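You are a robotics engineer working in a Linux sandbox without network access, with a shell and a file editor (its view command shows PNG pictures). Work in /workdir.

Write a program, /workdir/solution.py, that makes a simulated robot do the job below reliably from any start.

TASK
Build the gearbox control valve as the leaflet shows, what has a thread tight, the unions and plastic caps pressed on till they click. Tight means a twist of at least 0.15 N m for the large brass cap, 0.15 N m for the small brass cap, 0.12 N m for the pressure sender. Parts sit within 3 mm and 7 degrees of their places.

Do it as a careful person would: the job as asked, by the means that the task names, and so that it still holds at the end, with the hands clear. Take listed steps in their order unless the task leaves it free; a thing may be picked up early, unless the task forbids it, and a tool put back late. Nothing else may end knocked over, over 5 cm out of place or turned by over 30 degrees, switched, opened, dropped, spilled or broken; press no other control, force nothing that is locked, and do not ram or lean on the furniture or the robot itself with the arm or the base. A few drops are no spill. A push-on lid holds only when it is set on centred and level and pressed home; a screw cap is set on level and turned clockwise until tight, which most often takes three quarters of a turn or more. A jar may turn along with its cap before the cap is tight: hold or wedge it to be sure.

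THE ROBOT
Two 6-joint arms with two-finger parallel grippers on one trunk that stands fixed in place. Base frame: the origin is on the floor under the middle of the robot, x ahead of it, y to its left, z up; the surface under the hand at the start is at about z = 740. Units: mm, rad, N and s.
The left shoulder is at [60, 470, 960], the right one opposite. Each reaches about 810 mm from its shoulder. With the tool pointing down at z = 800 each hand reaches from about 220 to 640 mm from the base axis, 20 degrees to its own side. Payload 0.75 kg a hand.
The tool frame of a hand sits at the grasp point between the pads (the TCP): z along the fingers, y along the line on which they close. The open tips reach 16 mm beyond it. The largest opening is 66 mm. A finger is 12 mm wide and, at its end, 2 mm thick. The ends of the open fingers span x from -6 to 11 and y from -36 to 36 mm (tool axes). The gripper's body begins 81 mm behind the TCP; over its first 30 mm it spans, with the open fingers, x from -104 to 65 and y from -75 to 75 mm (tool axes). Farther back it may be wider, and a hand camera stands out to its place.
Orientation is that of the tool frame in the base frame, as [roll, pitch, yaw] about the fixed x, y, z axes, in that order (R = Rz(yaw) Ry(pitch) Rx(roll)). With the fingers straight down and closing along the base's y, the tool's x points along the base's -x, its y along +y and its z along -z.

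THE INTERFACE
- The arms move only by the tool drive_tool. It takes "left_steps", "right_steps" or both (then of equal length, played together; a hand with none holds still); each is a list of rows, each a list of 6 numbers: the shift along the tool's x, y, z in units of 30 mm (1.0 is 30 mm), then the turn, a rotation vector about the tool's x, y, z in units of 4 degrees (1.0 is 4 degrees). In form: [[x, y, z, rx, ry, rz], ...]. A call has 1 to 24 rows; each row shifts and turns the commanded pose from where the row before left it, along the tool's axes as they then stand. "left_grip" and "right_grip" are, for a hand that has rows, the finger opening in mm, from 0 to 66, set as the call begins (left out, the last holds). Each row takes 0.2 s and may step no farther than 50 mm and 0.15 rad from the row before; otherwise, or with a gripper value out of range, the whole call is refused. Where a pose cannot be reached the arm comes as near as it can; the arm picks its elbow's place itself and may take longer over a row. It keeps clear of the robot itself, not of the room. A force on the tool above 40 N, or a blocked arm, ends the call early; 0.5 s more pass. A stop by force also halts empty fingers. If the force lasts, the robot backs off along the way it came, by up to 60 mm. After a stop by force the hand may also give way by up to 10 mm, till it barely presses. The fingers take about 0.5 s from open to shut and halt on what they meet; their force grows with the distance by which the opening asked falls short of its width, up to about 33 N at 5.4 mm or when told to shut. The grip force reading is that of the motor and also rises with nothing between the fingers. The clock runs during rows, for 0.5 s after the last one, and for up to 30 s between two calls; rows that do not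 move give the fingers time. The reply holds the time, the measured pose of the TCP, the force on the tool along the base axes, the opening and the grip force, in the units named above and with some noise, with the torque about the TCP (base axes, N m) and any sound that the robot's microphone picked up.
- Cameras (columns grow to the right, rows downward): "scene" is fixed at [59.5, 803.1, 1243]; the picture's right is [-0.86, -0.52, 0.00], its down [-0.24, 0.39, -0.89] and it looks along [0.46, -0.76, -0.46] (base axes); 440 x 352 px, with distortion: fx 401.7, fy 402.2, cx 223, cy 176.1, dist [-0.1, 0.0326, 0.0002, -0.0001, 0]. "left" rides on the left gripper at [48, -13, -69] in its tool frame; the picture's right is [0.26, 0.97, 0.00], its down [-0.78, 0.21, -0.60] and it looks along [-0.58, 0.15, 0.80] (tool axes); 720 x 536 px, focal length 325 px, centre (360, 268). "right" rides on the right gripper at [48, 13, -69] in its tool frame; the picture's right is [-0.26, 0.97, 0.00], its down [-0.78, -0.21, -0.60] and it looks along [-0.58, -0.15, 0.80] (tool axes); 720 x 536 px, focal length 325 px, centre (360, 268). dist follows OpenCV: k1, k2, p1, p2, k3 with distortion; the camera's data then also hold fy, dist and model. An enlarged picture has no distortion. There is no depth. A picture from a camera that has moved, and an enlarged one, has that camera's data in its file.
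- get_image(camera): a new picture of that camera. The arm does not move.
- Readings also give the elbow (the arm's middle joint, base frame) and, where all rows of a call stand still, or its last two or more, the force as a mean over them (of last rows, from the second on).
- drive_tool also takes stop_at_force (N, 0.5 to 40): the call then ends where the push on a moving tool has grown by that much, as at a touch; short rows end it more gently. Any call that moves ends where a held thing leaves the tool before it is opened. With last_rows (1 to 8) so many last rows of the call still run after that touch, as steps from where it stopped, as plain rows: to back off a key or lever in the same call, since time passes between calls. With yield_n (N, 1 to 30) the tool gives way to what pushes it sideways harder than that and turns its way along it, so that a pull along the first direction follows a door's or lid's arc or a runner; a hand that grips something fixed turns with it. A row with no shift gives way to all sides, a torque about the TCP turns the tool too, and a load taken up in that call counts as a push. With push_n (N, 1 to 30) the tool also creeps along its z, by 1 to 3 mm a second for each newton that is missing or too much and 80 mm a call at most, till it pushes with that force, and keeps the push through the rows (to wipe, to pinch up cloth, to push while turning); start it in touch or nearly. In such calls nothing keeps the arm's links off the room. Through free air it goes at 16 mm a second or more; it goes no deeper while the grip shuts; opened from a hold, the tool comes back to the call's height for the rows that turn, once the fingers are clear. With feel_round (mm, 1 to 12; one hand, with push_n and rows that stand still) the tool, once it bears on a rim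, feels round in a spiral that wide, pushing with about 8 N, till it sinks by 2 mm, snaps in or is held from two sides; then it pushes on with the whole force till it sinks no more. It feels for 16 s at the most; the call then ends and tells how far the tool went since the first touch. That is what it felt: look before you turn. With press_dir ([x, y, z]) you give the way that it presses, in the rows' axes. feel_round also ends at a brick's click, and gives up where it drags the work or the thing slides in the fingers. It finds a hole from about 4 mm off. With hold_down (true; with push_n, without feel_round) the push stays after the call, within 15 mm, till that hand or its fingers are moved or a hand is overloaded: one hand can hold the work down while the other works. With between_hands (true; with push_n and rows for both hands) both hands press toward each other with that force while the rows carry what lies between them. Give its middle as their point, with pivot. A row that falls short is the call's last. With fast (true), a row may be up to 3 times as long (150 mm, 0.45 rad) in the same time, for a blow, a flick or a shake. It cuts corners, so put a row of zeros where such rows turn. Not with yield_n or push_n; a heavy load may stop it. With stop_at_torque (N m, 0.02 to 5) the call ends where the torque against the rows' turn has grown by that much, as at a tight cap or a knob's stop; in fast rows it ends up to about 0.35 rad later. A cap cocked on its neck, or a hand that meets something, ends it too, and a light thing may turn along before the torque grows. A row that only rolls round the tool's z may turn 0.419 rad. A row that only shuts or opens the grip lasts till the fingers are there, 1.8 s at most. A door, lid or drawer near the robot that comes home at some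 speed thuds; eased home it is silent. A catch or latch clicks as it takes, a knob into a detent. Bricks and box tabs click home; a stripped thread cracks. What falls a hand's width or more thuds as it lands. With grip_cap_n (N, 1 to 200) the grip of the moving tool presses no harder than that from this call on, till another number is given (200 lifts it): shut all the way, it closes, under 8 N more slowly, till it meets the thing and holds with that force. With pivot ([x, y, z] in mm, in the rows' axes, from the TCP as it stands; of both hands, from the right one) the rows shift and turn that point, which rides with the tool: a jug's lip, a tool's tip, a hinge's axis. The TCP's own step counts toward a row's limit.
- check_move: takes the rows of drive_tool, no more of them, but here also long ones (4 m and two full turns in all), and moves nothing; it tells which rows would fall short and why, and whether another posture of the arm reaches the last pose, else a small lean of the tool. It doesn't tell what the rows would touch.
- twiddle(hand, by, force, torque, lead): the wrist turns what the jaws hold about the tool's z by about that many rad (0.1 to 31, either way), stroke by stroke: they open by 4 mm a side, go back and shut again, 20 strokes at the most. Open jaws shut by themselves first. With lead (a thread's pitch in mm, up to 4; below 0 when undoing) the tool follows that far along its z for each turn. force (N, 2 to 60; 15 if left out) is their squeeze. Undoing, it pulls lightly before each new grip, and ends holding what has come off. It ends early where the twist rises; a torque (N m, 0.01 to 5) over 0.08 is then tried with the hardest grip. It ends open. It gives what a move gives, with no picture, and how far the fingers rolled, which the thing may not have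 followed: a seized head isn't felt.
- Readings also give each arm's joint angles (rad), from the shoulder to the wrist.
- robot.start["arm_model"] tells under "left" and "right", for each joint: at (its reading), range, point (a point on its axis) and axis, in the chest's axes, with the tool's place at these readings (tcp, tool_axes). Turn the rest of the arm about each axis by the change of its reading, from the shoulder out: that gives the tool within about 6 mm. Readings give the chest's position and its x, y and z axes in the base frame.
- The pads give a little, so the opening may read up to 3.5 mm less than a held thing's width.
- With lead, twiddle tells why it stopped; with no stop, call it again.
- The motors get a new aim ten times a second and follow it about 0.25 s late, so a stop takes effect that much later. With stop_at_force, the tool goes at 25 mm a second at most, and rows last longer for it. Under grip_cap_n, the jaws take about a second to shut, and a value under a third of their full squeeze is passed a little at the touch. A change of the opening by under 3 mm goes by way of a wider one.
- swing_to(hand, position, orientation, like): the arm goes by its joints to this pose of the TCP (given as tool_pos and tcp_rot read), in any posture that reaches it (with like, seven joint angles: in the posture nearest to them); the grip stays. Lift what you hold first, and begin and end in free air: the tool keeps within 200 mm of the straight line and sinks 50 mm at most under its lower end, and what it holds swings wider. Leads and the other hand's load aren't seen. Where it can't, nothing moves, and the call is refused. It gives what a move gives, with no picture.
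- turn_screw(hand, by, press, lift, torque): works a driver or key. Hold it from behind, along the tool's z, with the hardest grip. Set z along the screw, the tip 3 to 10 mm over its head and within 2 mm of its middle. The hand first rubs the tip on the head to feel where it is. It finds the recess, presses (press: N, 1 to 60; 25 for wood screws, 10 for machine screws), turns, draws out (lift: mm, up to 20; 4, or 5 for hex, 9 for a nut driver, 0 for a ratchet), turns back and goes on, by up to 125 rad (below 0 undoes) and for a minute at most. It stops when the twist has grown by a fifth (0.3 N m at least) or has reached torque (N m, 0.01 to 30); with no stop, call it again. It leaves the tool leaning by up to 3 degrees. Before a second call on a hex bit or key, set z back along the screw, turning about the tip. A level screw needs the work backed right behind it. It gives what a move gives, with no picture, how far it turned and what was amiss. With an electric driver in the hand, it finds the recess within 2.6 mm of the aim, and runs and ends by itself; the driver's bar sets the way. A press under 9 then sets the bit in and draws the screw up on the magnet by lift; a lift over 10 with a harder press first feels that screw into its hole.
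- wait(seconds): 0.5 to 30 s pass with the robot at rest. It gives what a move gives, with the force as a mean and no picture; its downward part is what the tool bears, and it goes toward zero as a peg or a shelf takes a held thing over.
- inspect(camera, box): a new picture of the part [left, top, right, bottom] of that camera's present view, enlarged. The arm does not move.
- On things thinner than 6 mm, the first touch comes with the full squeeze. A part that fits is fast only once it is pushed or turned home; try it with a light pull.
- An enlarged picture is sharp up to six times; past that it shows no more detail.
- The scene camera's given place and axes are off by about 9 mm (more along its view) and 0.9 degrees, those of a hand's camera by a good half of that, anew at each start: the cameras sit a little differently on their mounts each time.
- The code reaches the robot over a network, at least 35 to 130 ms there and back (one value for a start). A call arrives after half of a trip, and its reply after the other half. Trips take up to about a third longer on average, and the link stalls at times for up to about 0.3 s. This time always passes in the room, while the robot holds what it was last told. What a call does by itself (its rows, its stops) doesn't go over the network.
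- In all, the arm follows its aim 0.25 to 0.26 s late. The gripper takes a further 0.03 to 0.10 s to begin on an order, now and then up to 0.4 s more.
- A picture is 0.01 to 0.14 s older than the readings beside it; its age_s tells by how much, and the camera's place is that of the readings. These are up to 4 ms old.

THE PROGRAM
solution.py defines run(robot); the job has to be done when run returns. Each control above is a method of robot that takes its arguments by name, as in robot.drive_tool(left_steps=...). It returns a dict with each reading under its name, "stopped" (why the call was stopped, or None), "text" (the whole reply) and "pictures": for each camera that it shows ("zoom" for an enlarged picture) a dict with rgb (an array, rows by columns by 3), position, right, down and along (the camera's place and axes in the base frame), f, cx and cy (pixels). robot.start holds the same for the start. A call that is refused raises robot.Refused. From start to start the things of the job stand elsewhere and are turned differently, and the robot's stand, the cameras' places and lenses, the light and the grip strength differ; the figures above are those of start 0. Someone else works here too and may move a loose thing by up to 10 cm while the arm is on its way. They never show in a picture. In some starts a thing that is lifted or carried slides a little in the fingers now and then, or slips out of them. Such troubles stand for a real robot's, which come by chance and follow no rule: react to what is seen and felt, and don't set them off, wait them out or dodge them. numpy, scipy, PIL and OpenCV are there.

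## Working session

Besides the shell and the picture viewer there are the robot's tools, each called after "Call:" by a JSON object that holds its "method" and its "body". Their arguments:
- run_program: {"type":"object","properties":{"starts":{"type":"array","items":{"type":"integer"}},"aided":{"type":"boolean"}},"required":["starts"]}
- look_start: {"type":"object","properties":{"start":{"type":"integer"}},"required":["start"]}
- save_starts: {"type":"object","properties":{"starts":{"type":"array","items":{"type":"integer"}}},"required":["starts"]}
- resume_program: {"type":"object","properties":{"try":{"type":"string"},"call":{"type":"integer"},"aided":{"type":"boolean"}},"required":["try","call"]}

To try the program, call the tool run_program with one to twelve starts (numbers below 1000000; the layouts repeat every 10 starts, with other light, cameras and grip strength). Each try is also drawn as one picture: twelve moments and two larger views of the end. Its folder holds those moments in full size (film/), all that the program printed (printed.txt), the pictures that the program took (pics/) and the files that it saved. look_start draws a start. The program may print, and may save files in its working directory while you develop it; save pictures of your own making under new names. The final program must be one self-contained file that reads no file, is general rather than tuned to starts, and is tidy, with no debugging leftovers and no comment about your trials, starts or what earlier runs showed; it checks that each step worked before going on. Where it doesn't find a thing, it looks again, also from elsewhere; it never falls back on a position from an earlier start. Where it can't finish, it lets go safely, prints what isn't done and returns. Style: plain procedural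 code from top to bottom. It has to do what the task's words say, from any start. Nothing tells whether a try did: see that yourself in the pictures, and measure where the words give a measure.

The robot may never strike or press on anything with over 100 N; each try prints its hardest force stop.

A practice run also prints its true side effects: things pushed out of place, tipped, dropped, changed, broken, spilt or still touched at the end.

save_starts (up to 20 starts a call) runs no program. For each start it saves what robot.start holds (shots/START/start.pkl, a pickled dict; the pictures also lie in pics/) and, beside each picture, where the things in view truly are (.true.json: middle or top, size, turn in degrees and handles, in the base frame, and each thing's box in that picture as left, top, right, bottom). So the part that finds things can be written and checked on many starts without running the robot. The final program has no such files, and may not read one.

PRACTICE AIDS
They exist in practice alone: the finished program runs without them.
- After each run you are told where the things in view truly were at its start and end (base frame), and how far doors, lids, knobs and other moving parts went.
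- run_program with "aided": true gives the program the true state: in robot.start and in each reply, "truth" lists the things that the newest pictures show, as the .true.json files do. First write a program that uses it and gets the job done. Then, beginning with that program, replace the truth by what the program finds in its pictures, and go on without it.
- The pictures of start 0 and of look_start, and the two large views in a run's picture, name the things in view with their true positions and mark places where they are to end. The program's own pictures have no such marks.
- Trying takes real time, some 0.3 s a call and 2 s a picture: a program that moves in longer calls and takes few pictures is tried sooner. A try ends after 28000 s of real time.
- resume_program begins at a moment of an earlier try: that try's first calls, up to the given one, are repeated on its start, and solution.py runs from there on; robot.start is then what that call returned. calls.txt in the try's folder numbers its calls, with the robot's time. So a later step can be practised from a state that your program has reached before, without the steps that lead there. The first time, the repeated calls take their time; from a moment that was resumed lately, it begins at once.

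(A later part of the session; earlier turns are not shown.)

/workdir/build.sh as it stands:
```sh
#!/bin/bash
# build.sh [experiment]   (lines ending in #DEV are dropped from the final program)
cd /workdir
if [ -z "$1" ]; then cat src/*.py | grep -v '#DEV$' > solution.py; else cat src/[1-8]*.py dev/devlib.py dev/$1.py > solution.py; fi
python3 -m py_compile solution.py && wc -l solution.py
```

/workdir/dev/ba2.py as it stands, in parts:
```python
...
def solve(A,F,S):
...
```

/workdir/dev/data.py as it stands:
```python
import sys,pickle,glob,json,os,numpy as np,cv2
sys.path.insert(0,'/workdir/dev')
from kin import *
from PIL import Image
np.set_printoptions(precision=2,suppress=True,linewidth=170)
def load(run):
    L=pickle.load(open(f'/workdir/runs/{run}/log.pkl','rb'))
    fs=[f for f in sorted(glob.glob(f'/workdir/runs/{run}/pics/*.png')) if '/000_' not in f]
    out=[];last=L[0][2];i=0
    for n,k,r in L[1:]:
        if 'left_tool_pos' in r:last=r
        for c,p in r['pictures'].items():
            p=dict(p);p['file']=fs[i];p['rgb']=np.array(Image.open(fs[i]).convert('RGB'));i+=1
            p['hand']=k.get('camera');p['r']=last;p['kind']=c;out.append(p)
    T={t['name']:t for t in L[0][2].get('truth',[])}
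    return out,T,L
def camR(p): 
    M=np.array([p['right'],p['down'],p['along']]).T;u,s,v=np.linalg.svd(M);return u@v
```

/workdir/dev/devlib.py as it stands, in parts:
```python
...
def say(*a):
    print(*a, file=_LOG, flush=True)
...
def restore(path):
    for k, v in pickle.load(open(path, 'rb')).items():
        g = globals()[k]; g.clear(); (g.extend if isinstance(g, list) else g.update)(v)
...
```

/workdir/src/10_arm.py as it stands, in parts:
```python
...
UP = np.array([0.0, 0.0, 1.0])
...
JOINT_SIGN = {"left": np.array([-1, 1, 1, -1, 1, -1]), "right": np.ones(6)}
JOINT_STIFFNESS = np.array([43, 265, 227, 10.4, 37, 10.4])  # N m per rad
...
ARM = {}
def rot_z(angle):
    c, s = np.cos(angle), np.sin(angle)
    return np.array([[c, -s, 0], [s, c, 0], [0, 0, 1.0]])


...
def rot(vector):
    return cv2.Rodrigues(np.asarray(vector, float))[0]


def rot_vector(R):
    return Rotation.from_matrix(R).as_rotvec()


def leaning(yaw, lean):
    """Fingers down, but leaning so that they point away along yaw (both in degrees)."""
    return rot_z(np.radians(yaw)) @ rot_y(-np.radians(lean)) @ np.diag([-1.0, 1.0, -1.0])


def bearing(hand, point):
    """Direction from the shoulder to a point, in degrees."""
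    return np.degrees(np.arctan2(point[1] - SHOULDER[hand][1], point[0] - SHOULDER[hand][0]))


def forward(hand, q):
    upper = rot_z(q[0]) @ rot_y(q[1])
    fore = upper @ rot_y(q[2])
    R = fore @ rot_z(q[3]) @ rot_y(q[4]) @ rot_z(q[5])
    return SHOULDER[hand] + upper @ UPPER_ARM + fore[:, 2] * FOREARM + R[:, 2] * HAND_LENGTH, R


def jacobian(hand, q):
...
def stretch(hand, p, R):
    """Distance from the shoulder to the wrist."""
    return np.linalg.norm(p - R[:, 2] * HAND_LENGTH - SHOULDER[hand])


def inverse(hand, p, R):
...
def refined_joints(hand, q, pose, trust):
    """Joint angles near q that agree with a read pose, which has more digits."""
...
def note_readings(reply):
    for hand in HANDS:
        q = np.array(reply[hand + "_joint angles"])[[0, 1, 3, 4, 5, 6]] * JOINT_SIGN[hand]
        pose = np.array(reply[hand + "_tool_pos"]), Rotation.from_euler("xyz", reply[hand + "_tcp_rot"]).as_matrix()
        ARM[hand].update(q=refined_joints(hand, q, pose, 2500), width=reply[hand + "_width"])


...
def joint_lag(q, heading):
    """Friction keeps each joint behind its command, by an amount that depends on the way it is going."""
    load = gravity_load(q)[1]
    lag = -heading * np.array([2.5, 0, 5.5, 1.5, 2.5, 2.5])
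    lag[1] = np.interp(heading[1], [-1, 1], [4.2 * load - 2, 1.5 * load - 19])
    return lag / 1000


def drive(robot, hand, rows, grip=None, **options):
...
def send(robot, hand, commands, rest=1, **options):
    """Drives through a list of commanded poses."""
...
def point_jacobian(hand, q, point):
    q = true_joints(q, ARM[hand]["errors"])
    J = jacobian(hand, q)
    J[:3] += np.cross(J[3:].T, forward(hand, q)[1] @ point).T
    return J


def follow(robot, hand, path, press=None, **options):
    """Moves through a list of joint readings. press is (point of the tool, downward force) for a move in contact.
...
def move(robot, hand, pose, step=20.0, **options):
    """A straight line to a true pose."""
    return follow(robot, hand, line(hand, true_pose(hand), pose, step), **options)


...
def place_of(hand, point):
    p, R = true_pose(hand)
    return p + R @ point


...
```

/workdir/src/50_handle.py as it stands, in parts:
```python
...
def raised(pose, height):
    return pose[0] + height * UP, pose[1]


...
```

```bash
cd /workdir/dev && cat > an9.py <<'EOF'
from off import *
L=pickle.load(open('/workdir/runs/015_start8/log.pkl','rb'))
p,R=L[2][2]['_arm']['left']['command']
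out=[]
for n,k,r in L[2:]:
    for row in k['left_steps']:R=R@rot(np.radians(4*np.array(row[3:])))
    Rm=Rotation.from_euler('xyz',r['left_tcp_rot']).as_matrix()
    q=refined_joints('left',np.array(r['left_joint angles'])[[0,1,3,4,5,6]]*JOINT_SIGN['left'],(np.array(r['left_tool_pos']),Rm),2500)
    J=jacobian('left',q);J[:3]/=1000;tau=J.T@np.r_[r['left_wrist_force'],r['left_wrist_torque']]
    out.append(np.r_[q,-tau/JOINT_STIFFNESS,inverse('left',p,R)]*1000)
out=np.array(out)
for i in range(0,50):print(i,(out[i,:6]-out[0,12:]).round(1),(out[i,6:12]).round(1),(out[i,:6]+out[i,6:12]-out[i,12:]).round(1))
EOF
python3 an9.py
```

```text
0 [ 1.8 -3.3  1.5  4.   5.2  1.6] [  2.5  -3.5 -12.    1.  -57.3  -4.1] [  4.3  -6.8 -10.5   5.  -52.1  -2.6]
1 [ 1.9 -3.2  1.4  4.   0.6  3.2] [  2.4  -1.7  -6.7   3.1 -33.   -2.2] [  4.3  -4.9  -5.3   7.1 -32.4  -0. ]
2 [ 1.9 -2.9  1.1  4.   0.3  3.2] [ -7.9   0.   -5.   -4.4 -28.8   1.5] [ -6.   -2.9  -3.9  -0.4 -28.5   2.7]
3 [ 1.8 -2.  -0.4  4.   0.1  3.6] [ -6.2  -5.2 -14.5  -2.4 -62.9  -2.6] [ -4.5  -7.3 -14.8   1.7 -62.7  -2.1]
4 [ 1.7 -2.  -0.6  4.  -0.   3.6] [  8.4  -4.2 -13.   15.8 -57.6   1.6] [ 10.2  -6.2 -13.6  19.8 -57.6   1.2]
5 [ 1.7 -1.1 -2.4  4.   0.6  3.6] [  7.7  -6.  -13.4  11.7 -55.3  -3.6] [  9.4  -7.  -15.8  15.7 -54.8  -5. ]
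6 [ 1.5 -0.8 -2.6  4.   0.3  3.5] [  3.6  -3.1 -10.8  10.8 -48.9   2.2] [  5.1  -3.9 -13.5  14.8 -48.6  -0.3]
7 [ 1.6 -0.6 -3.3  4.   0.4  3.5] [  0.5  -3.8 -10.8   8.  -47.4   0.1] [  2.1  -4.4 -14.1  12.  -47.   -3.3]
8 [ 1.7  0.4 -7.  -0.   7.4 12.4] [ 13.8  -7.4 -15.6  21.7 -62.1   0.3] [ 15.5  -6.9 -22.5  21.7 -54.7   4.8]
9 [ 1.7  0.9 -7.7 -0.   7.4 12.4] [  4.2  -5.4 -14.3  10.6 -60.8  -1.3] [  5.9  -4.6 -22.1  10.6 -53.5   2.1]
10 [ 1.6  1.4 -9.1 -0.   7.8 12.5] [  8.   -2.1 -11.4  10.  -53.7  -2.2] [  9.6  -0.7 -20.5  10.  -45.8   0.2]
11 [ 1.7  1.4 -9.3 -0.3  7.4 12.2] [  2.1  -4.4 -11.6   6.3 -49.   -0.4] [  3.8  -3.  -20.8   6.  -41.6   0.8]
12 [ 1.7  1.4 -9.6 -0.3  7.2 12.2] [ -0.2  -4.5 -11.5   3.2 -48.   -2.6] [  1.4  -3.  -21.1   2.9 -40.8  -2.4]
13 [  1.7   2.  -10.9  -0.3   8.6  12.2] [  4.   -4.3 -10.3   7.1 -43.1   0.5] [  5.7  -2.3 -21.2   6.9 -34.4  -0.3]
14 [  1.9   1.6 -11.   -0.2   8.8  12.3] [ -3.   -3.6  -9.3   4.  -38.9   2. ] [ -1.1  -2.1 -20.3   3.7 -30.1   0.3]
15 [  1.9   1.9 -11.5  -0.2   8.9  12.3] [ -1.9  -3.1  -8.4   0.7 -36.2  -1.9] [  0.   -1.1 -19.9   0.5 -27.2  -4.6]
16 [  1.3   2.7 -12.7   4.   11.5  14.9] [ -6.6  -2.1  -6.5   5.  -27.7   7.7] [ -5.3   0.5 -19.2   9.  -16.2   6.6]
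17 [  1.2   2.7 -12.8   4.1  11.4  14.8] [ -1.7   0.7  -4.4   6.9 -24.6   4.2] [ -0.5   3.5 -17.1  11.1 -13.1   0.5]
18 [  1.2   2.9 -12.8   4.1  11.4  14.8] [  4.2  -0.6  -4.3  12.2 -19.6   3.6] [  5.4   2.2 -17.1  16.4  -8.2  -2.6]
19 [  1.    2.9 -12.7   4.1  11.4  14.8] [ -0.7  -0.3  -4.7   9.8 -23.4   5. ] [  0.3   2.5 -17.4  13.9 -12.   -3.7]
20 [  0.8   3.1 -12.8   4.4  11.2  14.7] [  1.    1.9  -2.8   4.5 -18.6   0.5] [  1.8   5.  -15.6   8.9  -7.4 -10.8]
21 [  0.4   3.4 -12.8   3.9   5.1  29.6] [  5.2   0.   -3.5   8.9 -18.1   2.8] [  5.6   3.5 -16.4  12.8 -13.    3.8]
22 [  0.5   3.6 -13.3   1.9   8.6  31.3] [ -9.1  -0.9  -5.6 -10.  -26.4  -2.6] [ -8.6   2.7 -18.9  -8.1 -17.8  -2.3]
23 [  0.5   4.5 -14.6   1.9   9.3  31.3] [ -7.1  -1.2  -5.4 -10.1 -24.2  -2.8] [ -6.7   3.3 -20.   -8.3 -14.9  -5. ]
24 [  0.5   4.5 -14.6   1.9   9.3  31.3] [-12.1   2.   -2.9 -13.6 -19.8  -2.8] [-11.6   6.5 -17.4 -11.7 -10.5  -7.5]
25 [  0.4   4.3 -15.3   1.9  13.7  35.3] [-11.4  -2.6 -10.9  -0.1 -50.7   5.1] [-11.    1.7 -26.2   1.8 -37.    1.9]
26 [  0.    4.7 -17.4   3.5  12.3  43.1] [16.9  4.6  3.2 10.3  3.5 -1.8] [ 16.9   9.2 -14.2  13.8  15.8   0.3]
27 [  0.1   4.9 -17.6   1.9  12.   45.6] [ 1.   5.2  4.4 -5.6  8.4 -2.9] [  1.2  10.1 -13.2  -3.8  20.4  -0.8]
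28 [  0.3   5.1 -17.5   1.9  12.   45.6] [ 3.1  1.3  0.7 -3.8 -1.4 -3. ] [  3.4   6.4 -16.8  -1.9  10.5  -3.4]
29 [  0.3   5.4 -17.5   1.9  11.9  45.6] [  4.5  -1.8  -6.3   5.4 -29.2  -0.4] [  4.8   3.6 -23.8   7.3 -17.3  -3.3]
30 [  0.8   5.4 -17.3   0.   11.1  49.7] [ -3.    0.9  -1.7  -4.  -12.5  -1.8] [ -2.2   6.3 -19.   -4.   -1.4  -3.1]
31 [  0.8   5.8 -17.7  -2.1  12.4  54.5] [  2.4  -2.1  -7.    7.4 -30.2   0. ] [  3.2   3.7 -24.7   5.3 -17.8   1. ]
32 [  0.9   5.8 -17.7  -2.8  12.4  54.6] [  3.6  -1.5  -5.6   1.1 -24.6  -1.9] [  4.6   4.3 -23.3  -1.7 -12.2  -3.3]
33 [  0.9   5.9 -13.1   1.7   3.7  59.4] [11.9  7.5  7.4 11.6 18.4  3.2] [12.8 13.4 -5.7 13.2 22.1  1.5]
34 [  0.8   6.  -12.9   1.8   3.9  59.3] [1.9 4.3 2.9 3.5 3.6 2.4] [  2.7  10.4 -10.    5.3   7.4  -4.3]
35 [  0.9   6.5 -13.2   5.    6.9  64.6] [ -9.   -2.8  -7.6   3.5 -32.4   6.2] [ -8.1   3.7 -20.8   8.5 -25.5  -0.1]
36 [  1.    6.6 -13.1   5.3   6.9  64.6] [ 8.2  0.7  0.5 14.8  1.9  3.9] [  9.2   7.3 -12.6  20.1   8.8  -7.5]
37 [ 0.6  6.4 -9.8 -1.7  2.  82.8] [ 7.1  4.4  8.3 -1.2 31.7 -2.2] [ 7.7 10.8 -1.5 -2.8 33.7 -0.4]
38 [  0.3   6.5 -10.2   4.9  11.5  83.5] [ 15.1  -3.1  -7.7  14.8 -32.8  -0.7] [ 15.3   3.4 -17.9  19.7 -21.3  -3.3]
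39 [  0.9   6.8 -10.8   0.2  10.9  91. ] [ -1.8  -1.9  -6.7   2.8 -31.5   2.2] [ -0.8   5.  -17.5   2.9 -20.6   2.2]
40 [  0.9   6.7 -11.    4.2  11.   94.7] [ -0.1  -0.8  -3.9   9.  -18.3   4. ] [  0.8   5.9 -14.8  13.2  -7.3   2.7]
41 [  0.9   6.9 -11.    5.   10.9  94.6] [  6.9   1.4  -1.1  14.1 -10.5   3.7] [  7.8   8.3 -12.1  19.1   0.4  -2.7]
42 [  0.8   6.9 -11.    2.3  10.8 101.8] [ -8.6   0.8  -1.4 -11.6 -10.2  -2. ] [ -7.8   7.7 -12.4  -9.3   0.5  -6.2]
43 [  0.9   7.3 -11.6  -1.7  11.  111.6] [  3.7  -1.6  -3.7   3.2 -16.8   1.1] [  4.7   5.8 -15.3   1.5  -5.7   1.7]
44 [  0.8   7.5 -11.5   2.1  10.8 117.4] [ 2.2  0.  -1.   8.6 -6.8  4.3] [  3.    7.5 -12.5  10.7   4.    5.7]
45 [  1.    7.5 -11.5   2.1  10.7 117.5] [ 6.4  0.1 -1.   9.  -6.4  2.7] [  7.4   7.6 -12.5  11.1   4.3  -0.9]
46 [  0.9   8.  -11.4   5.2  10.7 120.4] [  5.4  -2.1  -4.7  13.6 -19.3   3.4] [  6.3   5.9 -16.1  18.8  -8.6  -2.2]
47 [  0.7   8.1 -11.5   2.   10.6 129.6] [ -0.1  -1.9  -4.1   3.3 -16.7   2.5] [  0.7   6.3 -15.6   5.3  -6.1   1.2]
48 [  0.6   7.9 -11.5  -1.7  10.5 139.7] [  5.9  -0.3  -2.6   3.4 -12.2  -1.4] [  6.5   7.6 -14.1   1.7  -1.7   2.4]
49 [  0.7   8.7 -12.8   2.1  10.9 143.8] [  4.7   0.9  -1.5   9.4 -10.3   4.8] [  5.4   9.6 -14.3  11.5   0.7   2.5]
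```

```bash
cd /workdir && cat > dev/e10.py <<'EOF'
def main(robot):
    restore('/workdir/runs/011_start8/ck_survey.pkl'); note_readings(robot.start)
    h = 'left'; u = 1 / 69.813
    def series(tag, row, n=45):
        drive(robot, h, [(np.array(row) * 15).tolist()], ); drive(robot, h, [[0.] * 6] * 8)
        say(tag, 'from', Rotation.from_matrix(ARM[h]['command'][1]).as_euler('xyz') * 1000, ARM[h]['command'][0])
        for k in range(n):
            q = ARM[h]['q']; R = forward(h, q)[1]; drive(robot, h, [row]); d = (ARM[h]['q'] - q) * 1000
            if np.abs(d[3:]).max() > 1.9: say('  ', k, d.round(0), 'base', (rot_vector(forward(h, ARM[h]['q'])[1] @ R.T) * 1000).round(0))
    for p, R in ((np.array([520, 470, 900.]), leaning(0, 0)), (np.array([590, 90, 870.]), leaning(-35, 28))):
        follow(robot, h, [inverse(h, p, R)], rest=3)
        series('about z', [0, 0, 0, 0, 0, u]); series('about y', [0, 0, 0, 0, u, 0]); series('about x', [0, 0, 0, u, 0, 0])
        R = ARM[h]['command'][1]
        if p[0] > 550: series('along base x', (R.T @ [.1 / 30, 0, 0]).tolist() + [0, 0, 0])
EOF
./build.sh e10
```

```text
1003 solution.py
```

Call:
{"method": "resume_program", "body": {"try": "011_start8", "call": 46}}

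```text
start 8: the program ran to its end; ended at 400 s after 331 calls; force stops 0; side effects: none; picture: runs/016_start8/film.png
truly, at the start (base frame, mm): valve block middle [582.0, 89.0, 774.0], turned -101.0 degrees; selector spool middle [576.0, 439.0, 774.0], turned -92.0 degrees; red selector lever middle [482.0, 442.0, 764.0], turned -92.0 degrees; bronze piston middle [571.0, 307.0, 769.0], turned -92.0 degrees; steel ball middle [440.0, 311.0, 772.0], turned -92.0 degrees; yellow spring middle [508.0, 375.0, 761.0], turned -92.0 degrees; green spring middle [505.0, 309.0, 761.0], turned -92.0 degrees; oil strainer middle [442.0, 377.0, 772.0], turned -92.0 degrees; large brass cap middle [591.0, -93.0, 770.0], turned -91.0 degrees; small brass cap middle [590.0, -159.0, 770.0], turned -91.0 degrees; pressure sender middle [590.0, -225.0, 768.0], turned -91.0 degrees; brass inlet union middle [525.0, -93.0, 765.0], turned -91.0 degrees; steel outlet union middle [524.0, -159.0, 765.0], turned -91.0 degrees; yellow dust cap middle [459.0, -92.0, 767.0], turned -91.0 degrees; blue dust cap middle [458.0, -158.0, 767.0], turned -91.0 degrees; black lever cap middle [574.0, 373.0, 766.0], turned -92.0 degrees
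truly, at the end (base frame, mm): valve block middle [582.0, 89.0, 774.0], turned -101.0 degrees; selector spool middle [576.0, 439.0, 774.0], turned -92.0 degrees; red selector lever middle [482.0, 442.0, 764.0], turned -92.0 degrees; bronze piston middle [571.0, 307.0, 769.0], turned -92.0 degrees; steel ball middle [440.0, 311.0, 772.0], turned -92.0 degrees; yellow spring middle [508.0, 375.0, 761.0], turned -92.0 degrees; green spring middle [505.0, 309.0, 761.0], turned -92.0 degrees; oil strainer middle [442.0, 377.0, 772.0], turned -92.0 degrees; large brass cap middle [591.0, -93.0, 770.0], turned -91.0 degrees; small brass cap middle [590.0, -159.0, 770.0], turned -91.0 degrees; pressure sender middle [590.0, -225.0, 768.0], turned -91.0 degrees; brass inlet union middle [525.0, -93.0, 765.0], turned -91.0 degrees; steel outlet union middle [524.0, -159.0, 765.0], turned -91.0 degrees; yellow dust cap middle [459.0, -92.0, 767.0], turned -91.0 degrees; blue dust cap middle [458.0, -158.0, 767.0], turned -91.0 degrees; black lever cap middle [574.0, 373.0, 766.0], turned -92.0 degrees
```

```bash
cd /workdir && cat runs/016_start8/dev.txt | cut -c1-200
```

```text
about z from [-3131.49    -8.24  3140.74] [521.3  470.84 898.17]
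   2 [-0.  0.  0. -2. -3.  7.] base [-2. -3. -6.]
   6 [-0.  0.  0.  0. -0.  4.] base [ 0.  0. -4.]
   13 [-0.  0. -0. -1. -2.  7.] base [-1. -2. -6.]
   18 [-0. -1.  1.  0.  4.  2.] base [ 0.  4. -3.]
   22 [ 0.  1.  0.  2. -5.  0.] base [ 2. -4. -1.]
   23 [-0.  0.  1.  0. -2.  2.] base [ 0. -2. -2.]
   28 [-0. -0.  1. -0. -1.  7.] base [-0. -0. -7.]
   31 [-0.  0. -0. -1.  0.  9.] base [-1. -0. -8.]
   39 [-0.  0.  1.  3. -5.  2.] base [ 2. -4. -3.]
   43 [-0.  0. -0.  0.  7.  2.] base [ 0.  7. -2.]
   44 [ 0. -0. -0. -0.  2.  2.] base [-0.  2. -2.]
about y from [-3131.49    -8.24  3140.74] [521.3  470.84 898.17]
   2 [ 0.  0. -2.  1.  7.  1.] base [ 1.  5. -2.]
   8 [ 0.  4. -7. -4. 12.  1.] base [-4.  9.  0.]
   20 [-1.  4. -7.  6. 13. -2.] base [ 6. 10. -2.]
   24 [ 0.  4. -5. -2.  9. -0.] base [-2.  8.  1.]
   34 [-0. -0. -0. -1.  8.  0.] base [-1.  8.  0.]
   42 [ -0.  10. -12.   0.  18.   0.] base [-0. 16. -1.]
about x from [-3131.49    -8.24  3140.74] [521.3  470.84 898.17]
   7 [ 3. -0.  0. -7.  2. 14.] base [-7.  2. -9.]
   15 [ 1. -0.  0. -9.  0.  0.] base [-8.  0.  3.]
   18 [-0.  0. -0.  0.  2.  0.] base [ 0.  2. -0.]
   21 [ 0. -0.  0. -0. -4. -0.] base [ 0. -4.  1.]
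   22 [ 3.  0.  0. -7.  2.  6.] base [-7.  2. -0.]
   31 [ 1.  0. -0. -7.  2.  4.] base [-7.  2. -0.]
   40 [ 3. -0. -1. -7.  6.  4.] base [-7.  5.  1.]
about z from [-3087.86   477.13  2523.13] [572.87  86.57 880.79]
   4 [-0.  1. -1.  3. -5.  4.] base [ 1. -7. -4.]
   11 [-0.  0. -2.  0.  3.  2.] base [ 2.  1. -2.]
   12 [-0.  1. -4. -2.  6.  6.] base [ 1.  2. -5.]
   16 [ 0.  0.  1.  2. -8.  5.] base [-0. -8. -4.]
   20 [ 0.  1. -1. -1.  5.  7.] base [ 4.  3. -6.]
   29 [ 0.  0.  0. -4. -5.  8.] base [-3. -4. -6.]
   30 [-0. -0.  1. -1. -0.  2.] base [ 1.  0. -2.]
   34 [ 0.  0. -1.  3.  6.  2.] base [ 6.  2. -3.]
   39 [-0. -0. -0. -2. -0.  7.] base [-0. -1. -6.]
about y from [-3087.86   477.13  2523.13] [572.87  86.57 880.79]
   4 [ 0.  1. -1. -0.  2.  0.] base [ 1.  2. -0.]
   5 [ 0.  2. -4.  0.  5.  0.] base [ 2.  2. -1.]
   11 [ -0.   5. -10.   0.  18.   0.] base [ 7. 10. -2.]
   21 [ 0.  2. -4. -0.  8. -0.] base [ 3.  4. -0.]
   22 [-0.  3. -8.  2. 11. -0.] base [ 5.  5. -2.]
   24 [-0.  0. -1.  2.  2. -3.] base [1. 1. 2.]
   31 [-0.  2. -4.  0.  5. -0.] base [ 2.  3. -1.]
   35 [  0.  10. -22.   2.  23.  -2.] base [ 8.  9. -1.]
   44 [ -0.   0.  -0.   5.  -1. -10.] base [ 1. -0.  8.]
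about x from [-3087.86   477.13  2523.13] [572.87  86.57 880.79]
   2 [ 1.  2. -9. -7. 11.  0.] base [-3.  7.  1.]
   8 [ 2.  0. -0. -9.  2. 11.] base [-3.  3. -7.]
   9 [ 2. -0.  0. -2. -5.  3.] base [-4. -4.  0.]
   14 [ 1.  1. -1. -7.  5.  2.] base [-3.  7. -0.]
   21 [ 1. -0.  0. -7. -1.  9.] base [-4.  0. -6.]
   22 [ 1.  0. -1. -3.  3.  5.] base [-0.  2. -3.]
   28 [ 3.  1. -2. -9.  5.  2.] base [-4.  8.  1.]
   35 [  2.  -0.   0. -12.  -1.  14.] base [-7.  1. -9.]
   44 [ 3.  1. -3. -9. 10.  2.] base [-2. 11.  0.]
along base x from [-3087.86   477.13  2523.13] [572.87  86.57 880.79]
   3 [ 2.  0. -0. -0.  2.  2.] base [ 1.  1. -0.]
   19 [ 0.  1. -4. -0.  4. -0.] base [ 0.  1. -1.]
   21 [ 0.  0. -3. -0.  3. -0.] base [ 0.  1. -0.]
   35 [ 0.  1. -4.  0.  4. -0.] base [ 1.  1. -0.]
   38 [ 0.  1. -3.  0.  2. -0.] base [-0. -0. -0.]
```

```bash
cd /workdir
cat > dev/e11.py <<'EOF'
def wrist_trim(robot, hand, point, miss, lagk):
    arm = ARM[hand]; J = point_jacobian(hand, arm['q'], point)
    change = np.zeros(6); change[3:] = np.linalg.solve(J[[0, 1, 5], 3:], np.r_[miss[:2], 0])
    heading = arm['heading'].copy(); big = np.abs(change) > 0.0015
    heading[big] = np.sign(change[big])
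    change += lagk * (joint_lag(arm['q'], arm['heading']) - joint_lag(arm['q'], heading)); arm['heading'] = heading
    send(robot, hand, [forward(hand, inverse(hand, *arm['command']) + change)], rest=0)
def shift(robot, hand, d):
    p, R = ARM[hand]['command']; send(robot, hand, [(p + d, R)], rest=0)
def main(robot):
    restore('/workdir/runs/011_start8/ck_survey.pkl'); note_readings(robot.start)
    h = 'left'; pt = np.array([10, 0, 27.]); rng = np.random.default_rng(0)
    for goal, lean in ((np.array([600, 60, 850.]), 29), (np.array([600, 60, 850.]), 35)):
      B = rot_z(np.radians(bearing(h, goal)))
      for var in ('wrist1', 'wrist0', 'mixed'):
        say('== lean', lean, var, 'stretch', stretch(h, goal - leaning(bearing(h, goal), lean) @ pt, leaning(bearing(h, goal), lean)))
        for trial in range(6):
            R = leaning(bearing(h, goal) + rng.normal() * 5, lean); P = (goal - R @ pt, R)
            move(robot, h, (P[0] + rng.normal(size=3) * 10 + 35 * UP, R)); move(robot, h, raised(P, 18)); move(robot, h, raised(P, 7), step=6)
            tr = []; trims = 0
            for k in range(25):
                miss = goal - place_of(h, pt); z = -miss[2]; m = B.T @ miss; tr.append('(%.1f %.1f %.1f)' % tuple(-m))
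                if z < -1: break
                tol = 0.5 + 0.25 * max(z - 2, 0)
                if var != 'mixed':
                    if np.hypot(*miss[:2]) > tol and z > 0.7 and trims < 8: wrist_trim(robot, h, pt, miss, 1. if var == 'wrist1' else 0.); trims += 1; tr[-1] += 'T'
                    else: shift(robot, h, -2 * UP)
                else:
                    if abs(m[0]) > tol and z > 0.7 and trims < 8: wrist_trim(robot, h, pt, miss, .6); trims += 1; tr[-1] += 'T'
                    else:
                        t = 0.7 * m[1]
                        if abs(m[1]) > 0.4 and np.sign(m[1]) != ARM[h]['heading'][0]: ARM[h]['heading'][0] = np.sign(m[1]); t += np.sign(m[1]) * 1.6
                        shift(robot, h, B @ [0, t, -2 if abs(m[1]) < tol or z > 4 or z < .7 else 0])
            say(' '.join(tr))
EOF
./build.sh e11
```

```text
1023 solution.py
```

Call:
{"method": "resume_program", "body": {"try": "011_start8", "call": 46}}

```text
start 8: the program ran to its end; ended at 464 s after 359 calls; force stops 0; side effects: none; picture: runs/017_start8/film.png
truly, at the start (base frame, mm): valve block middle [582.0, 89.0, 774.0], turned -101.0 degrees; selector spool middle [576.0, 439.0, 774.0], turned -92.0 degrees; red selector lever middle [482.0, 442.0, 764.0], turned -92.0 degrees; bronze piston middle [571.0, 307.0, 769.0], turned -92.0 degrees; steel ball middle [440.0, 311.0, 772.0], turned -92.0 degrees; yellow spring middle [508.0, 375.0, 761.0], turned -92.0 degrees; green spring middle [505.0, 309.0, 761.0], turned -92.0 degrees; oil strainer middle [442.0, 377.0, 772.0], turned -92.0 degrees; large brass cap middle [591.0, -93.0, 770.0], turned -91.0 degrees; small brass cap middle [590.0, -159.0, 770.0], turned -91.0 degrees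; pressure sender middle [590.0, -225.0, 768.0], turned -91.0 degrees; brass inlet union middle [525.0, -93.0, 765.0], turned -91.0 degrees; steel outlet union middle [524.0, -159.0, 765.0], turned -91.0 degrees; yellow dust cap middle [459.0, -92.0, 767.0], turned -91.0 degrees; blue dust cap middle [458.0, -158.0, 767.0], turned -91.0 degrees; black lever cap middle [574.0, 373.0, 766.0], turned -92.0 degrees
truly, at the end (base frame, mm): valve block middle [582.0, 89.0, 774.0], turned -101.0 degrees; selector spool middle [576.0, 439.0, 774.0], turned -92.0 degrees; red selector lever middle [482.0, 442.0, 764.0], turned -92.0 degrees; bronze piston middle [571.0, 307.0, 769.0], turned -92.0 degrees; steel ball middle [440.0, 311.0, 772.0], turned -92.0 degrees; yellow spring middle [508.0, 375.0, 761.0], turned -92.0 degrees; green spring middle [505.0, 309.0, 761.0], turned -92.0 degrees; oil strainer middle [442.0, 377.0, 772.0], turned -92.0 degrees; large brass cap middle [591.0, -93.0, 770.0], turned -91.0 degrees; small brass cap middle [590.0, -159.0, 770.0], turned -91.0 degrees; pressure sender middle [590.0, -225.0, 768.0], turned -91.0 degrees; brass inlet union middle [525.0, -93.0, 765.0], turned -91.0 degrees; steel outlet union middle [524.0, -159.0, 765.0], turned -91.0 degrees; yellow dust cap middle [459.0, -92.0, 767.0], turned -91.0 degrees; blue dust cap middle [458.0, -158.0, 767.0], turned -91.0 degrees; black lever cap middle [574.0, 373.0, 766.0], turned -92.0 degrees
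```

```bash
cd /workdir && cat runs/017_start8/dev.txt | sed 's/ (/(/g' | cut -c1-260
```

```text
== lean 29 wrist1 stretch 584.2861887082767
(-1.8 1.9 0.7)T(-1.5 0.6 0.6)(-0.8 0.4 -0.4)(-0.1 0.4 -0.5)(1.3 0.4 -0.3)(0.7 0.6 -3.6)
(-0.0 0.8 8.1)(-0.3 0.9 7.2)(-1.0 1.0 2.8)T(-0.5 0.3 -1.6)
(1.1 -1.2 9.4)(0.5 -1.5 6.7)(1.1 -1.5 6.3)T(-1.9 0.1 1.3)T(-0.8 -0.6 0.5)(0.5 -0.9 1.2)T(0.1 0.8 -0.3)(-1.2 0.9 -2.7)
(1.7 -0.5 8.8)(1.0 -0.6 5.9)(1.1 -0.9 4.5)T(-2.3 0.4 -0.6)(-2.8 0.4 -3.3)
(-0.1 2.4 6.6)T(0.3 -0.1 7.0)(0.1 -0.1 4.7)(0.4 -0.1 5.0)(1.0 0.3 5.5)(-0.4 0.2 0.8)(-0.2 0.2 0.6)(0.2 0.3 0.3)(-0.4 0.5 -2.8)
(1.9 1.0 10.5)(1.7 0.9 8.1)(1.5 0.4 5.1)T(-1.3 -0.9 -1.1)
== lean 29 wrist0 stretch 584.2861887082767
(-0.4 -0.3 7.0)(0.2 -0.8 7.1)(0.5 -1.2 5.4)(0.4 -1.2 3.4)T(-1.6 -0.0 -1.5)
(-0.4 0.4 6.6)(0.1 0.5 7.0)(-0.3 0.8 4.5)(0.5 0.9 5.1)(1.1 0.8 5.7)(0.5 0.9 2.4)T(-0.5 0.9 1.1)T(-0.4 -0.1 1.2)(-0.2 -0.2 1.5)(0.5 -0.2 2.0)T(0.5 -0.2 2.0)T(0.2 -0.2 2.1)(0.5 -0.3 1.4)T(0.5 -0.3 1.3)T(-1.0 -0.3 0.5)(-1.1 -0.3 0.6)(-0.1 -0.1 1.3)(-0.2 0.1 -1.0)
(-0.9 0.2 3.1)T(-0.8 0.3 3.5)T(0.8 1.2 5.0)T(0.3 0.1 4.9)(0.4 -0.0 5.2)(0.7 -0.3 5.7)(0.1 -0.2 3.0)(0.5 -0.2 3.3)(1.4 -0.1 3.9)T(0.1 0.1 0.4)(-0.1 -0.1 -0.1)(-0.0 -0.2 -1.5)
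(1.0 -0.2 10.3)(0.6 -0.2 6.6)(1.1 -0.2 6.1)(1.4 -0.1 4.9)T(-0.5 -0.4 1.0)T(-0.7 -0.4 0.5)(-0.7 -0.4 -0.9)(-0.6 -0.4 -2.3)
(-0.6 -0.5 7.5)(1.2 0.9 8.2)(1.5 1.0 6.5)T(-0.6 0.2 1.4)T(-1.5 0.3 -0.7)(-1.5 0.5 -0.8)(-1.8 0.4 -3.3)
(1.1 0.7 9.5)(0.9 0.9 6.4)(1.5 1.2 5.5)T(-0.4 0.4 0.8)T(-2.4 -0.0 -0.9)(-2.4 0.0 -1.9)
== lean 29 mixed stretch 584.2861887082767
(1.9 -0.3 13.8)(2.2 -0.3 13.6)(2.9 -0.6 13.6)(1.6 -0.3 9.0)(1.9 -0.3 9.1)(2.4 0.1 8.9)T(-1.5 0.3 2.3)T(-1.6 -0.9 1.4)T(0.7 -0.4 2.8)T(0.3 1.4 5.2)(1.3 0.6 4.8)T(-1.6 -0.6 2.4)T(0.3 -0.9 3.7)(1.3 0.2 4.3)T(-0.1 0.3 2.6)(-0.4 0.4 2.7)(0.1 0.4 3.1)(0.5 0.2 3.5)(2
(-0.9 -0.1 5.6)(-0.5 -0.2 5.5)(0.1 -0.1 5.3)(-0.5 -0.2 2.0)(-0.4 -0.2 0.8)(0.5 -0.5 -1.1)
(1.0 0.8 9.8)(0.5 0.4 6.8)(0.4 0.3 4.2)(1.1 -0.5 4.5)T(-1.5 -0.1 -0.4)(-2.2 0.0 -3.6)
(0.9 -0.4 9.0)(0.3 -0.3 6.0)(0.8 0.2 4.4)(0.9 -0.1 2.1)T(0.3 0.4 0.6)(0.1 0.5 0.1)(-0.4 0.8 -2.1)
(1.7 -1.3 11.2)(1.7 -0.9 7.6)(2.1 -1.1 6.7)T(-0.9 0.6 -0.7)(-1.0 0.9 -0.9)(-0.4 1.0 -2.0)
(1.5 -2.0 9.6)(0.6 -0.9 4.2)(0.5 0.1 3.8)(0.8 -0.0 3.2)T(0.7 -0.0 2.8)(-0.0 0.0 1.3)(-0.1 0.4 -1.8)
== lean 35 wrist1 stretch 562.0592766733165
(1.8 1.4 9.8)(1.4 1.9 7.7)T(-0.9 0.6 5.0)(-2.3 -0.2 3.3)T(1.7 0.6 4.0)T(-0.5 0.1 2.2)(-0.9 0.3 0.5)(-0.9 0.2 0.1)(-0.4 0.3 -1.3)
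(0.9 2.6 11.0)T(-1.9 0.7 7.1)T(-1.1 -0.3 6.6)(0.4 -0.5 7.4)(1.1 -0.2 6.7)(0.9 -0.2 3.3)T(0.5 1.4 2.8)T(0.2 0.1 2.5)(-0.2 0.2 1.4)(-0.4 0.1 -1.3)
(-1.7 0.0 2.5)T(2.8 0.4 5.0)T(-0.6 0.3 2.7)T(-0.7 0.3 2.3)T(0.6 0.3 2.5)T(0.2 -0.8 2.3)T(0.2 -0.8 2.1)T(-0.3 0.7 1.7)T(0.5 -0.2 2.2)(1.2 -0.3 2.5)(1.0 -0.2 2.2)(1.7 -0.4 1.1)(1.5 -0.3 -2.1)
(0.8 -1.4 6.8)(0.5 -1.6 5.9)T(-0.4 0.0 3.8)(-0.7 0.4 3.0)T(0.6 -0.6 1.5)T(-0.5 -0.8 0.3)(-0.6 -0.8 0.1)(-0.5 -0.7 -1.9)
(1.1 -0.1 9.9)(0.8 -0.1 8.7)(0.7 0.1 6.9)(0.7 0.1 5.2)(0.4 0.1 2.5)(-0.0 0.2 -1.1)
(1.7 -0.6 10.4)(0.9 -0.6 7.0)(1.2 -0.5 6.5)(1.9 -0.5 4.3)T(0.3 -0.7 1.7)T(-0.7 -0.5 -0.2)(-1.2 -0.5 -0.7)(-1.7 -0.6 -3.8)
== lean 35 wrist0 stretch 562.0592766733165
(1.1 -1.1 10.5)(0.8 -1.5 8.0)(1.1 -2.0 7.0)T(0.6 -0.3 5.6)(0.3 -0.4 4.5)(0.0 -0.2 2.6)(-0.1 -0.2 0.5)(-0.8 -0.2 -4.0)
(0.5 1.1 10.8)(0.2 1.1 6.4)(0.2 1.3 4.4)T(-0.2 1.3 3.4)T(-0.1 0.2 2.1)(0.2 0.0 2.0)(0.5 0.3 1.7)T(0.2 -1.1 0.6)(-0.4 -0.7 -2.7)
(-1.3 0.3 4.3)T(1.3 0.3 6.0)(1.5 0.6 4.9)T(1.8 -0.9 4.6)T(-0.9 0.4 2.5)T(-1.0 0.5 1.3)T(0.1 -0.6 1.7)T(0.1 -0.4 1.6)(0.2 -0.3 1.6)(0.8 -0.0 1.0)T(1.0 1.5 0.7)T(-0.0 0.0 -0.6)(-0.4 0.0 -2.6)
(1.3 -0.4 9.7)(0.6 0.3 6.4)(0.1 0.4 4.4)(0.5 0.6 4.4)(0.3 0.6 2.4)T(0.6 0.6 2.3)T(-0.1 -0.8 0.0)(-0.6 -0.9 -1.2)
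(-0.4 0.2 4.3)(-0.3 0.0 1.4)(0.2 -0.2 -0.4)(0.0 -0.3 -2.6)
(-0.7 -1.2 7.1)(-0.9 -1.0 5.3)T(-1.1 -1.2 4.2)T(0.4 0.9 3.9)(0.7 0.9 3.8)T(-0.1 -0.3 2.3)(-0.6 -0.6 0.2)(-0.5 -0.5 -1.6)
== lean 35 mixed stretch 562.0592766733165
(0.6 -0.2 9.6)(-0.1 -0.1 6.3)(0.8 -0.1 6.3)(0.5 -0.1 3.7)(0.7 -0.0 2.0)T(0.2 -0.0 0.3)(-0.1 -0.2 -0.6)(-0.2 -0.1 -2.7)
(1.8 -2.4 8.4)(1.1 -0.5 4.4)T(1.5 1.7 4.5)T(-0.4 1.2 2.4)(-1.6 -0.7 0.4)(-2.4 -0.6 -1.5)
(1.3 -0.4 9.9)(0.7 0.4 7.3)(1.4 0.6 6.2)(1.1 -0.2 4.1)T(-1.3 -0.5 0.2)(-1.5 -0.5 -0.9)(-1.2 0.5 -1.9)
(1.0 1.0 9.8)(0.7 0.8 7.8)(0.6 0.5 5.0)(1.1 0.1 3.2)T(-0.6 0.4 0.4)(-0.5 0.0 0.2)(-0.8 -0.4 -1.7)
(0.1 0.5 9.7)(-0.1 0.6 8.1)(0.5 0.8 7.0)(0.4 0.3 3.4)(1.1 0.2 2.5)T(-0.5 -0.6 -1.0)
(1.4 -1.0 8.7)(1.0 -0.5 5.9)(1.5 0.4 4.1)T(-1.8 0.3 -1.9)
```

```bash
cd /workdir && cat > dev/e11.py <<'EOF'
def shift(robot, hand, d, rows=1):
    p, R = ARM[hand]['command']; send(robot, hand, [(p + d * k / rows, R) for k in range(1, rows + 1)], rest=0)
def main(robot):
    restore('/workdir/runs/011_start8/ck_survey.pkl'); note_readings(robot.start)
    h = 'left'; pt = np.array([10, 0, 27.]); rng = np.random.default_rng(0)
    for goal, lean in ((np.array([600, 60, 850.]), 29), (np.array([520, 130, 850.]), 12)):
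      B = rot_z(np.radians(bearing(h, goal)))
      for slope in (0.5, 1.0, -0.7):
        say('== lean', lean, slope, 'stretch', stretch(h, goal - leaning(bearing(h, goal), lean) @ pt, leaning(bearing(h, goal), lean)))
        for trial in range(5):
            R = leaning(bearing(h, goal) + rng.normal() * 5, lean); P = (goal - R @ pt, R); d = B @ [-slope, 0, 1]
            move(robot, h, (P[0] + rng.normal(size=3) * 10 + 40 * UP, R)); move(robot, h, (P[0] + 26 * d * [.7, .7, 1], R)); move(robot, h, (P[0] + 10 * d, R), step=8)
            tr = []
            for k in range(12):
                off = B.T @ (place_of(h, pt) - goal); z = off[2]; r = off[0] + slope * max(z, 0); tr.append('(%.1f %.1f %.1f)' % (r, off[1], z))
                if z < -2: break
                t = -0.6 * off[1]
                if abs(off[1]) > 0.4 and np.sign(t) != ARM[h]['heading'][0]: ARM[h]['heading'][0] = np.sign(t); t += np.sign(t) * 1.4
                z1 = z - 2.2
                shift(robot, h, B @ [slope * (max(z, 0) - max(z1, 0)) - 0.5 * r * (z > 1), t, z1 - z])
            say(' '.join(tr))
EOF
./build.sh e11
```

```text
1010 solution.py
```

Call:
{"method": "resume_program", "body": {"try": "011_start8", "call": 46}}

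```text
start 8: the program ran to its end; ended at 414 s after 302 calls; force stops 0; side effects: none; picture: runs/018_start8/film.png
truly, at the start (base frame, mm): valve block middle [582.0, 89.0, 774.0], turned -101.0 degrees; selector spool middle [576.0, 439.0, 774.0], turned -92.0 degrees; red selector lever middle [482.0, 442.0, 764.0], turned -92.0 degrees; bronze piston middle [571.0, 307.0, 769.0], turned -92.0 degrees; steel ball middle [440.0, 311.0, 772.0], turned -92.0 degrees; yellow spring middle [508.0, 375.0, 761.0], turned -92.0 degrees; green spring middle [505.0, 309.0, 761.0], turned -92.0 degrees; oil strainer middle [442.0, 377.0, 772.0], turned -92.0 degrees; large brass cap middle [591.0, -93.0, 770.0], turned -91.0 degrees; small brass cap middle [590.0, -159.0, 770.0], turned -91.0 degrees; pressure sender middle [590.0, -225.0, 768.0], turned -91.0 degrees; brass inlet union middle [525.0, -93.0, 765.0], turned -91.0 degrees; steel outlet union middle [524.0, -159.0, 765.0], turned -91.0 degrees; yellow dust cap middle [459.0, -92.0, 767.0], turned -91.0 degrees; blue dust cap middle [458.0, -158.0, 767.0], turned -91.0 degrees; black lever cap middle [574.0, 373.0, 766.0], turned -92.0 degrees
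truly, at the end (base frame, mm): valve block middle [582.0, 89.0, 774.0], turned -101.0 degrees; selector spool middle [576.0, 439.0, 774.0], turned -92.0 degrees; red selector lever middle [482.0, 442.0, 764.0], turned -92.0 degrees; bronze piston middle [571.0, 307.0, 769.0], turned -92.0 degrees; steel ball middle [440.0, 311.0, 772.0], turned -92.0 degrees; yellow spring middle [508.0, 375.0, 761.0], turned -92.0 degrees; green spring middle [505.0, 309.0, 761.0], turned -92.0 degrees; oil strainer middle [442.0, 377.0, 772.0], turned -92.0 degrees; large brass cap middle [591.0, -93.0, 770.0], turned -91.0 degrees; small brass cap middle [590.0, -159.0, 770.0], turned -91.0 degrees; pressure sender middle [590.0, -225.0, 768.0], turned -91.0 degrees; brass inlet union middle [525.0, -93.0, 765.0], turned -91.0 degrees; steel outlet union middle [524.0, -159.0, 765.0], turned -91.0 degrees; yellow dust cap middle [459.0, -92.0, 767.0], turned -91.0 degrees; blue dust cap middle [458.0, -158.0, 767.0], turned -91.0 degrees; black lever cap middle [574.0, 373.0, 766.0], turned -92.0 degrees
```

```bash
cd /workdir && cat runs/018_start8/dev.txt | sed 's/ (/(/g' | cut -c1-260
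```

```text
== lean 29 0.5 stretch 584.2861887082767
(-0.6 1.0 11.2)(-4.8 0.9 4.1)(-2.4 0.4 1.7)(-0.4 0.1 -0.5)(-0.2 -0.1 -1.1)(0.2 -0.2 -2.5)
(0.1 0.0 12.9)(0.5 0.4 11.7)(1.6 0.5 9.1)(0.7 0.5 7.2)(-1.6 0.3 2.9)(1.1 0.2 1.7)(0.7 0.1 0.8)(0.0 0.1 -3.2)
(0.7 -0.0 12.0)(1.1 -0.3 9.9)(0.5 -0.1 7.1)(0.9 0.0 5.6)(1.8 -0.0 4.4)(0.8 0.2 2.8)(-0.6 0.0 -1.1)(0.5 0.4 -1.2)(1.3 0.2 -1.5)(2.3 0.3 -1.9)(1.7 0.4 -6.4)
(0.8 0.9 12.0)(-2.4 0.7 6.8)(-3.7 0.9 2.5)(-1.7 -0.0 0.4)(-1.7 -0.7 -0.2)(-1.3 -0.6 -0.5)(-0.7 -0.5 -4.0)
(-0.5 -0.1 11.2)(0.4 0.6 9.6)(0.6 0.5 7.0)(0.8 0.6 5.1)(0.7 0.6 4.3)(-1.2 -0.0 0.5)(-1.0 -0.1 -0.4)(-0.3 -0.1 -2.8)
== lean 29 1.0 stretch 584.2861887082767
(0.6 0.5 11.2)(0.3 -0.0 8.7)(1.0 -0.3 7.0)(1.7 -0.3 5.6)(-0.4 -0.3 2.4)(-0.1 -0.4 0.4)(-0.6 -0.2 -1.3)(0.1 -0.1 -1.2)(0.7 -0.4 -3.7)
(3.1 -0.1 12.2)(1.2 0.2 9.9)(1.0 0.7 8.0)(1.1 0.7 5.7)(0.5 0.8 3.0)(-1.1 0.2 0.5)(-0.2 -0.1 -0.4)(-0.0 -0.1 -1.0)(0.5 -0.1 -2.5)
(2.1 0.8 11.7)(2.8 -0.2 10.3)(0.8 -0.1 7.6)(0.8 -0.2 5.5)(0.4 -0.6 3.5)(-0.0 -0.1 1.0)(0.4 -0.1 -0.6)(0.5 -0.3 -1.2)(1.7 0.0 -2.1)
(0.2 0.9 10.5)(1.5 0.7 9.1)(1.2 0.6 7.4)(0.8 0.4 4.9)(0.6 0.2 3.4)(-0.1 0.3 0.8)(-0.1 0.0 -1.8)(0.6 0.1 -3.7)
(1.2 1.5 11.2)(2.0 1.5 9.4)(1.4 0.2 7.4)(0.3 -0.1 5.5)(0.8 -0.0 3.9)(0.8 -0.3 1.5)(0.7 -0.1 -0.2)(0.8 -0.2 -1.7)(2.0 -0.2 -1.6)(3.1 -0.1 -2.3)
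== lean 29 -0.7 stretch 584.2861887082767
(2.1 0.7 8.7)(1.2 1.1 6.1)(-0.1 0.8 4.7)(0.5 0.5 2.2)(-0.0 -0.1 0.1)(-0.0 -0.2 -1.6)(0.3 -0.2 -2.6)
(0.2 0.4 9.1)(-0.1 0.3 6.7)(0.5 0.3 4.6)(0.1 0.6 2.6)(-0.5 0.4 0.8)(-0.8 0.0 -0.7)(-0.8 -0.0 -2.3)
(1.4 -1.5 8.9)(1.3 -0.8 6.9)(-0.7 -0.2 5.6)(-0.0 0.2 3.0)(-0.5 0.5 0.5)(0.4 0.9 -0.8)(-0.4 0.3 -3.1)
(-0.9 -0.7 9.4)(0.7 -0.7 6.9)(-0.6 -0.8 5.7)(0.2 -0.6 3.3)(-0.1 -0.6 0.8)(0.6 -0.4 -0.6)(0.8 0.4 -1.3)(1.2 0.5 -1.3)(0.1 0.7 -4.9)
(1.2 -1.5 9.2)(0.7 -1.5 7.2)(-0.8 -1.3 5.5)(-0.5 -0.4 3.7)(0.2 0.7 1.2)(-0.6 1.6 -0.5)(-0.4 1.4 -1.1)(-0.2 1.0 -0.9)(0.2 -0.4 -0.7)(1.0 -0.5 0.1)(2.1 -0.4 0.7)(1.5 0.4 -2.8)
== lean 12 0.5 stretch 546.6438912063878
(0.9 0.2 11.0)(0.7 -0.0 9.4)(-1.4 -0.1 5.5)(-1.0 -0.1 3.5)(-0.4 0.1 1.7)(0.2 -0.1 -1.3)(1.0 0.1 -2.6)
(0.2 0.7 10.6)(-1.9 1.5 6.8)(-5.1 1.2 1.9)(-2.2 1.1 -2.1)
(-0.6 -1.5 10.1)(0.4 -1.0 8.2)(1.5 0.1 6.9)(2.2 0.2 6.1)(0.5 0.3 3.1)(0.7 0.6 1.5)(-0.2 -0.9 -2.3)
(-0.0 1.5 10.4)(0.1 1.7 7.8)(0.1 0.4 6.1)(-0.3 0.4 4.2)(-0.1 0.4 1.9)(0.3 0.4 -1.6)(1.0 0.3 -2.8)
(1.7 -0.6 13.5)(0.8 0.3 11.4)(-1.4 0.4 7.6)(-5.0 0.2 2.0)(-2.2 0.4 -0.7)(-1.3 0.4 -0.9)(-0.7 0.4 -2.8)
== lean 12 1.0 stretch 546.6438912063878
(-1.1 -0.7 10.0)(-0.9 -0.6 7.5)(-0.0 -0.5 4.9)(-0.3 -0.0 3.3)(1.1 0.6 1.6)(1.4 0.7 -0.3)(2.1 0.6 -0.4)(2.7 -0.9 -2.7)
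(-0.4 -1.3 9.7)(1.1 -0.6 8.2)(0.8 0.3 6.3)(0.4 0.4 3.9)(1.9 0.4 2.3)(0.8 -0.4 0.7)(0.3 -0.3 -1.4)(1.1 0.7 -3.3)
(0.3 -0.5 10.7)(-0.7 -0.4 8.2)(3.0 0.4 6.8)(0.1 0.5 4.0)(0.2 0.4 2.2)(1.4 0.4 0.6)(1.0 -0.7 -1.7)(1.7 -0.7 -2.9)
(0.0 1.4 11.0)(0.2 -1.3 8.9)(-1.1 -1.1 6.1)(0.3 -0.4 4.4)(0.7 0.5 2.1)(1.4 0.6 0.6)(0.6 -0.3 -1.8)(1.7 -0.4 -2.9)
(1.1 -0.6 11.6)(-1.6 -0.6 8.0)(0.0 -0.4 5.5)(0.9 0.2 2.6)(1.5 0.6 1.4)(1.1 0.6 0.9)(-0.0 0.5 -2.5)
== lean 12 -0.7 stretch 546.6438912063878
(2.3 -1.2 8.9)(0.3 -1.4 7.2)(1.0 -0.3 4.7)(0.1 -0.1 2.4)(-0.6 0.1 0.5)(-0.9 0.0 -0.7)(-0.0 0.5 -0.3)(-0.3 0.5 -1.5)(-0.5 0.4 -2.9)
(0.7 -0.2 9.3)(-0.2 -0.3 7.7)(0.2 -0.2 5.1)(-0.2 -0.1 3.8)(-0.1 0.4 1.4)(-0.0 0.4 0.0)(0.9 0.2 0.0)(0.9 0.1 -0.9)(1.0 -0.0 -2.0)(1.1 0.0 -2.9)
(1.7 0.5 9.0)(1.4 0.5 6.7)(1.4 -0.3 4.1)(0.0 -0.1 3.0)(0.1 -0.4 0.1)(0.2 -0.4 0.2)(1.0 -0.1 -0.4)(0.7 -0.3 -1.8)(1.3 -0.2 -1.6)(1.9 -0.3 -2.8)
(1.6 1.9 10.2)(0.2 1.6 8.4)(-0.6 0.5 6.8)(-0.7 -0.2 5.2)(-0.8 -0.4 4.0)(-0.1 -0.5 2.1)(-0.6 -0.5 -0.9)(-1.2 -0.5 -2.1)
(2.6 1.6 9.7)(1.0 0.6 7.6)(0.6 0.7 5.4)(0.1 -0.5 3.6)(-0.6 -0.6 2.3)(0.5 0.0 -0.1)(0.0 -0.1 -2.3)
```

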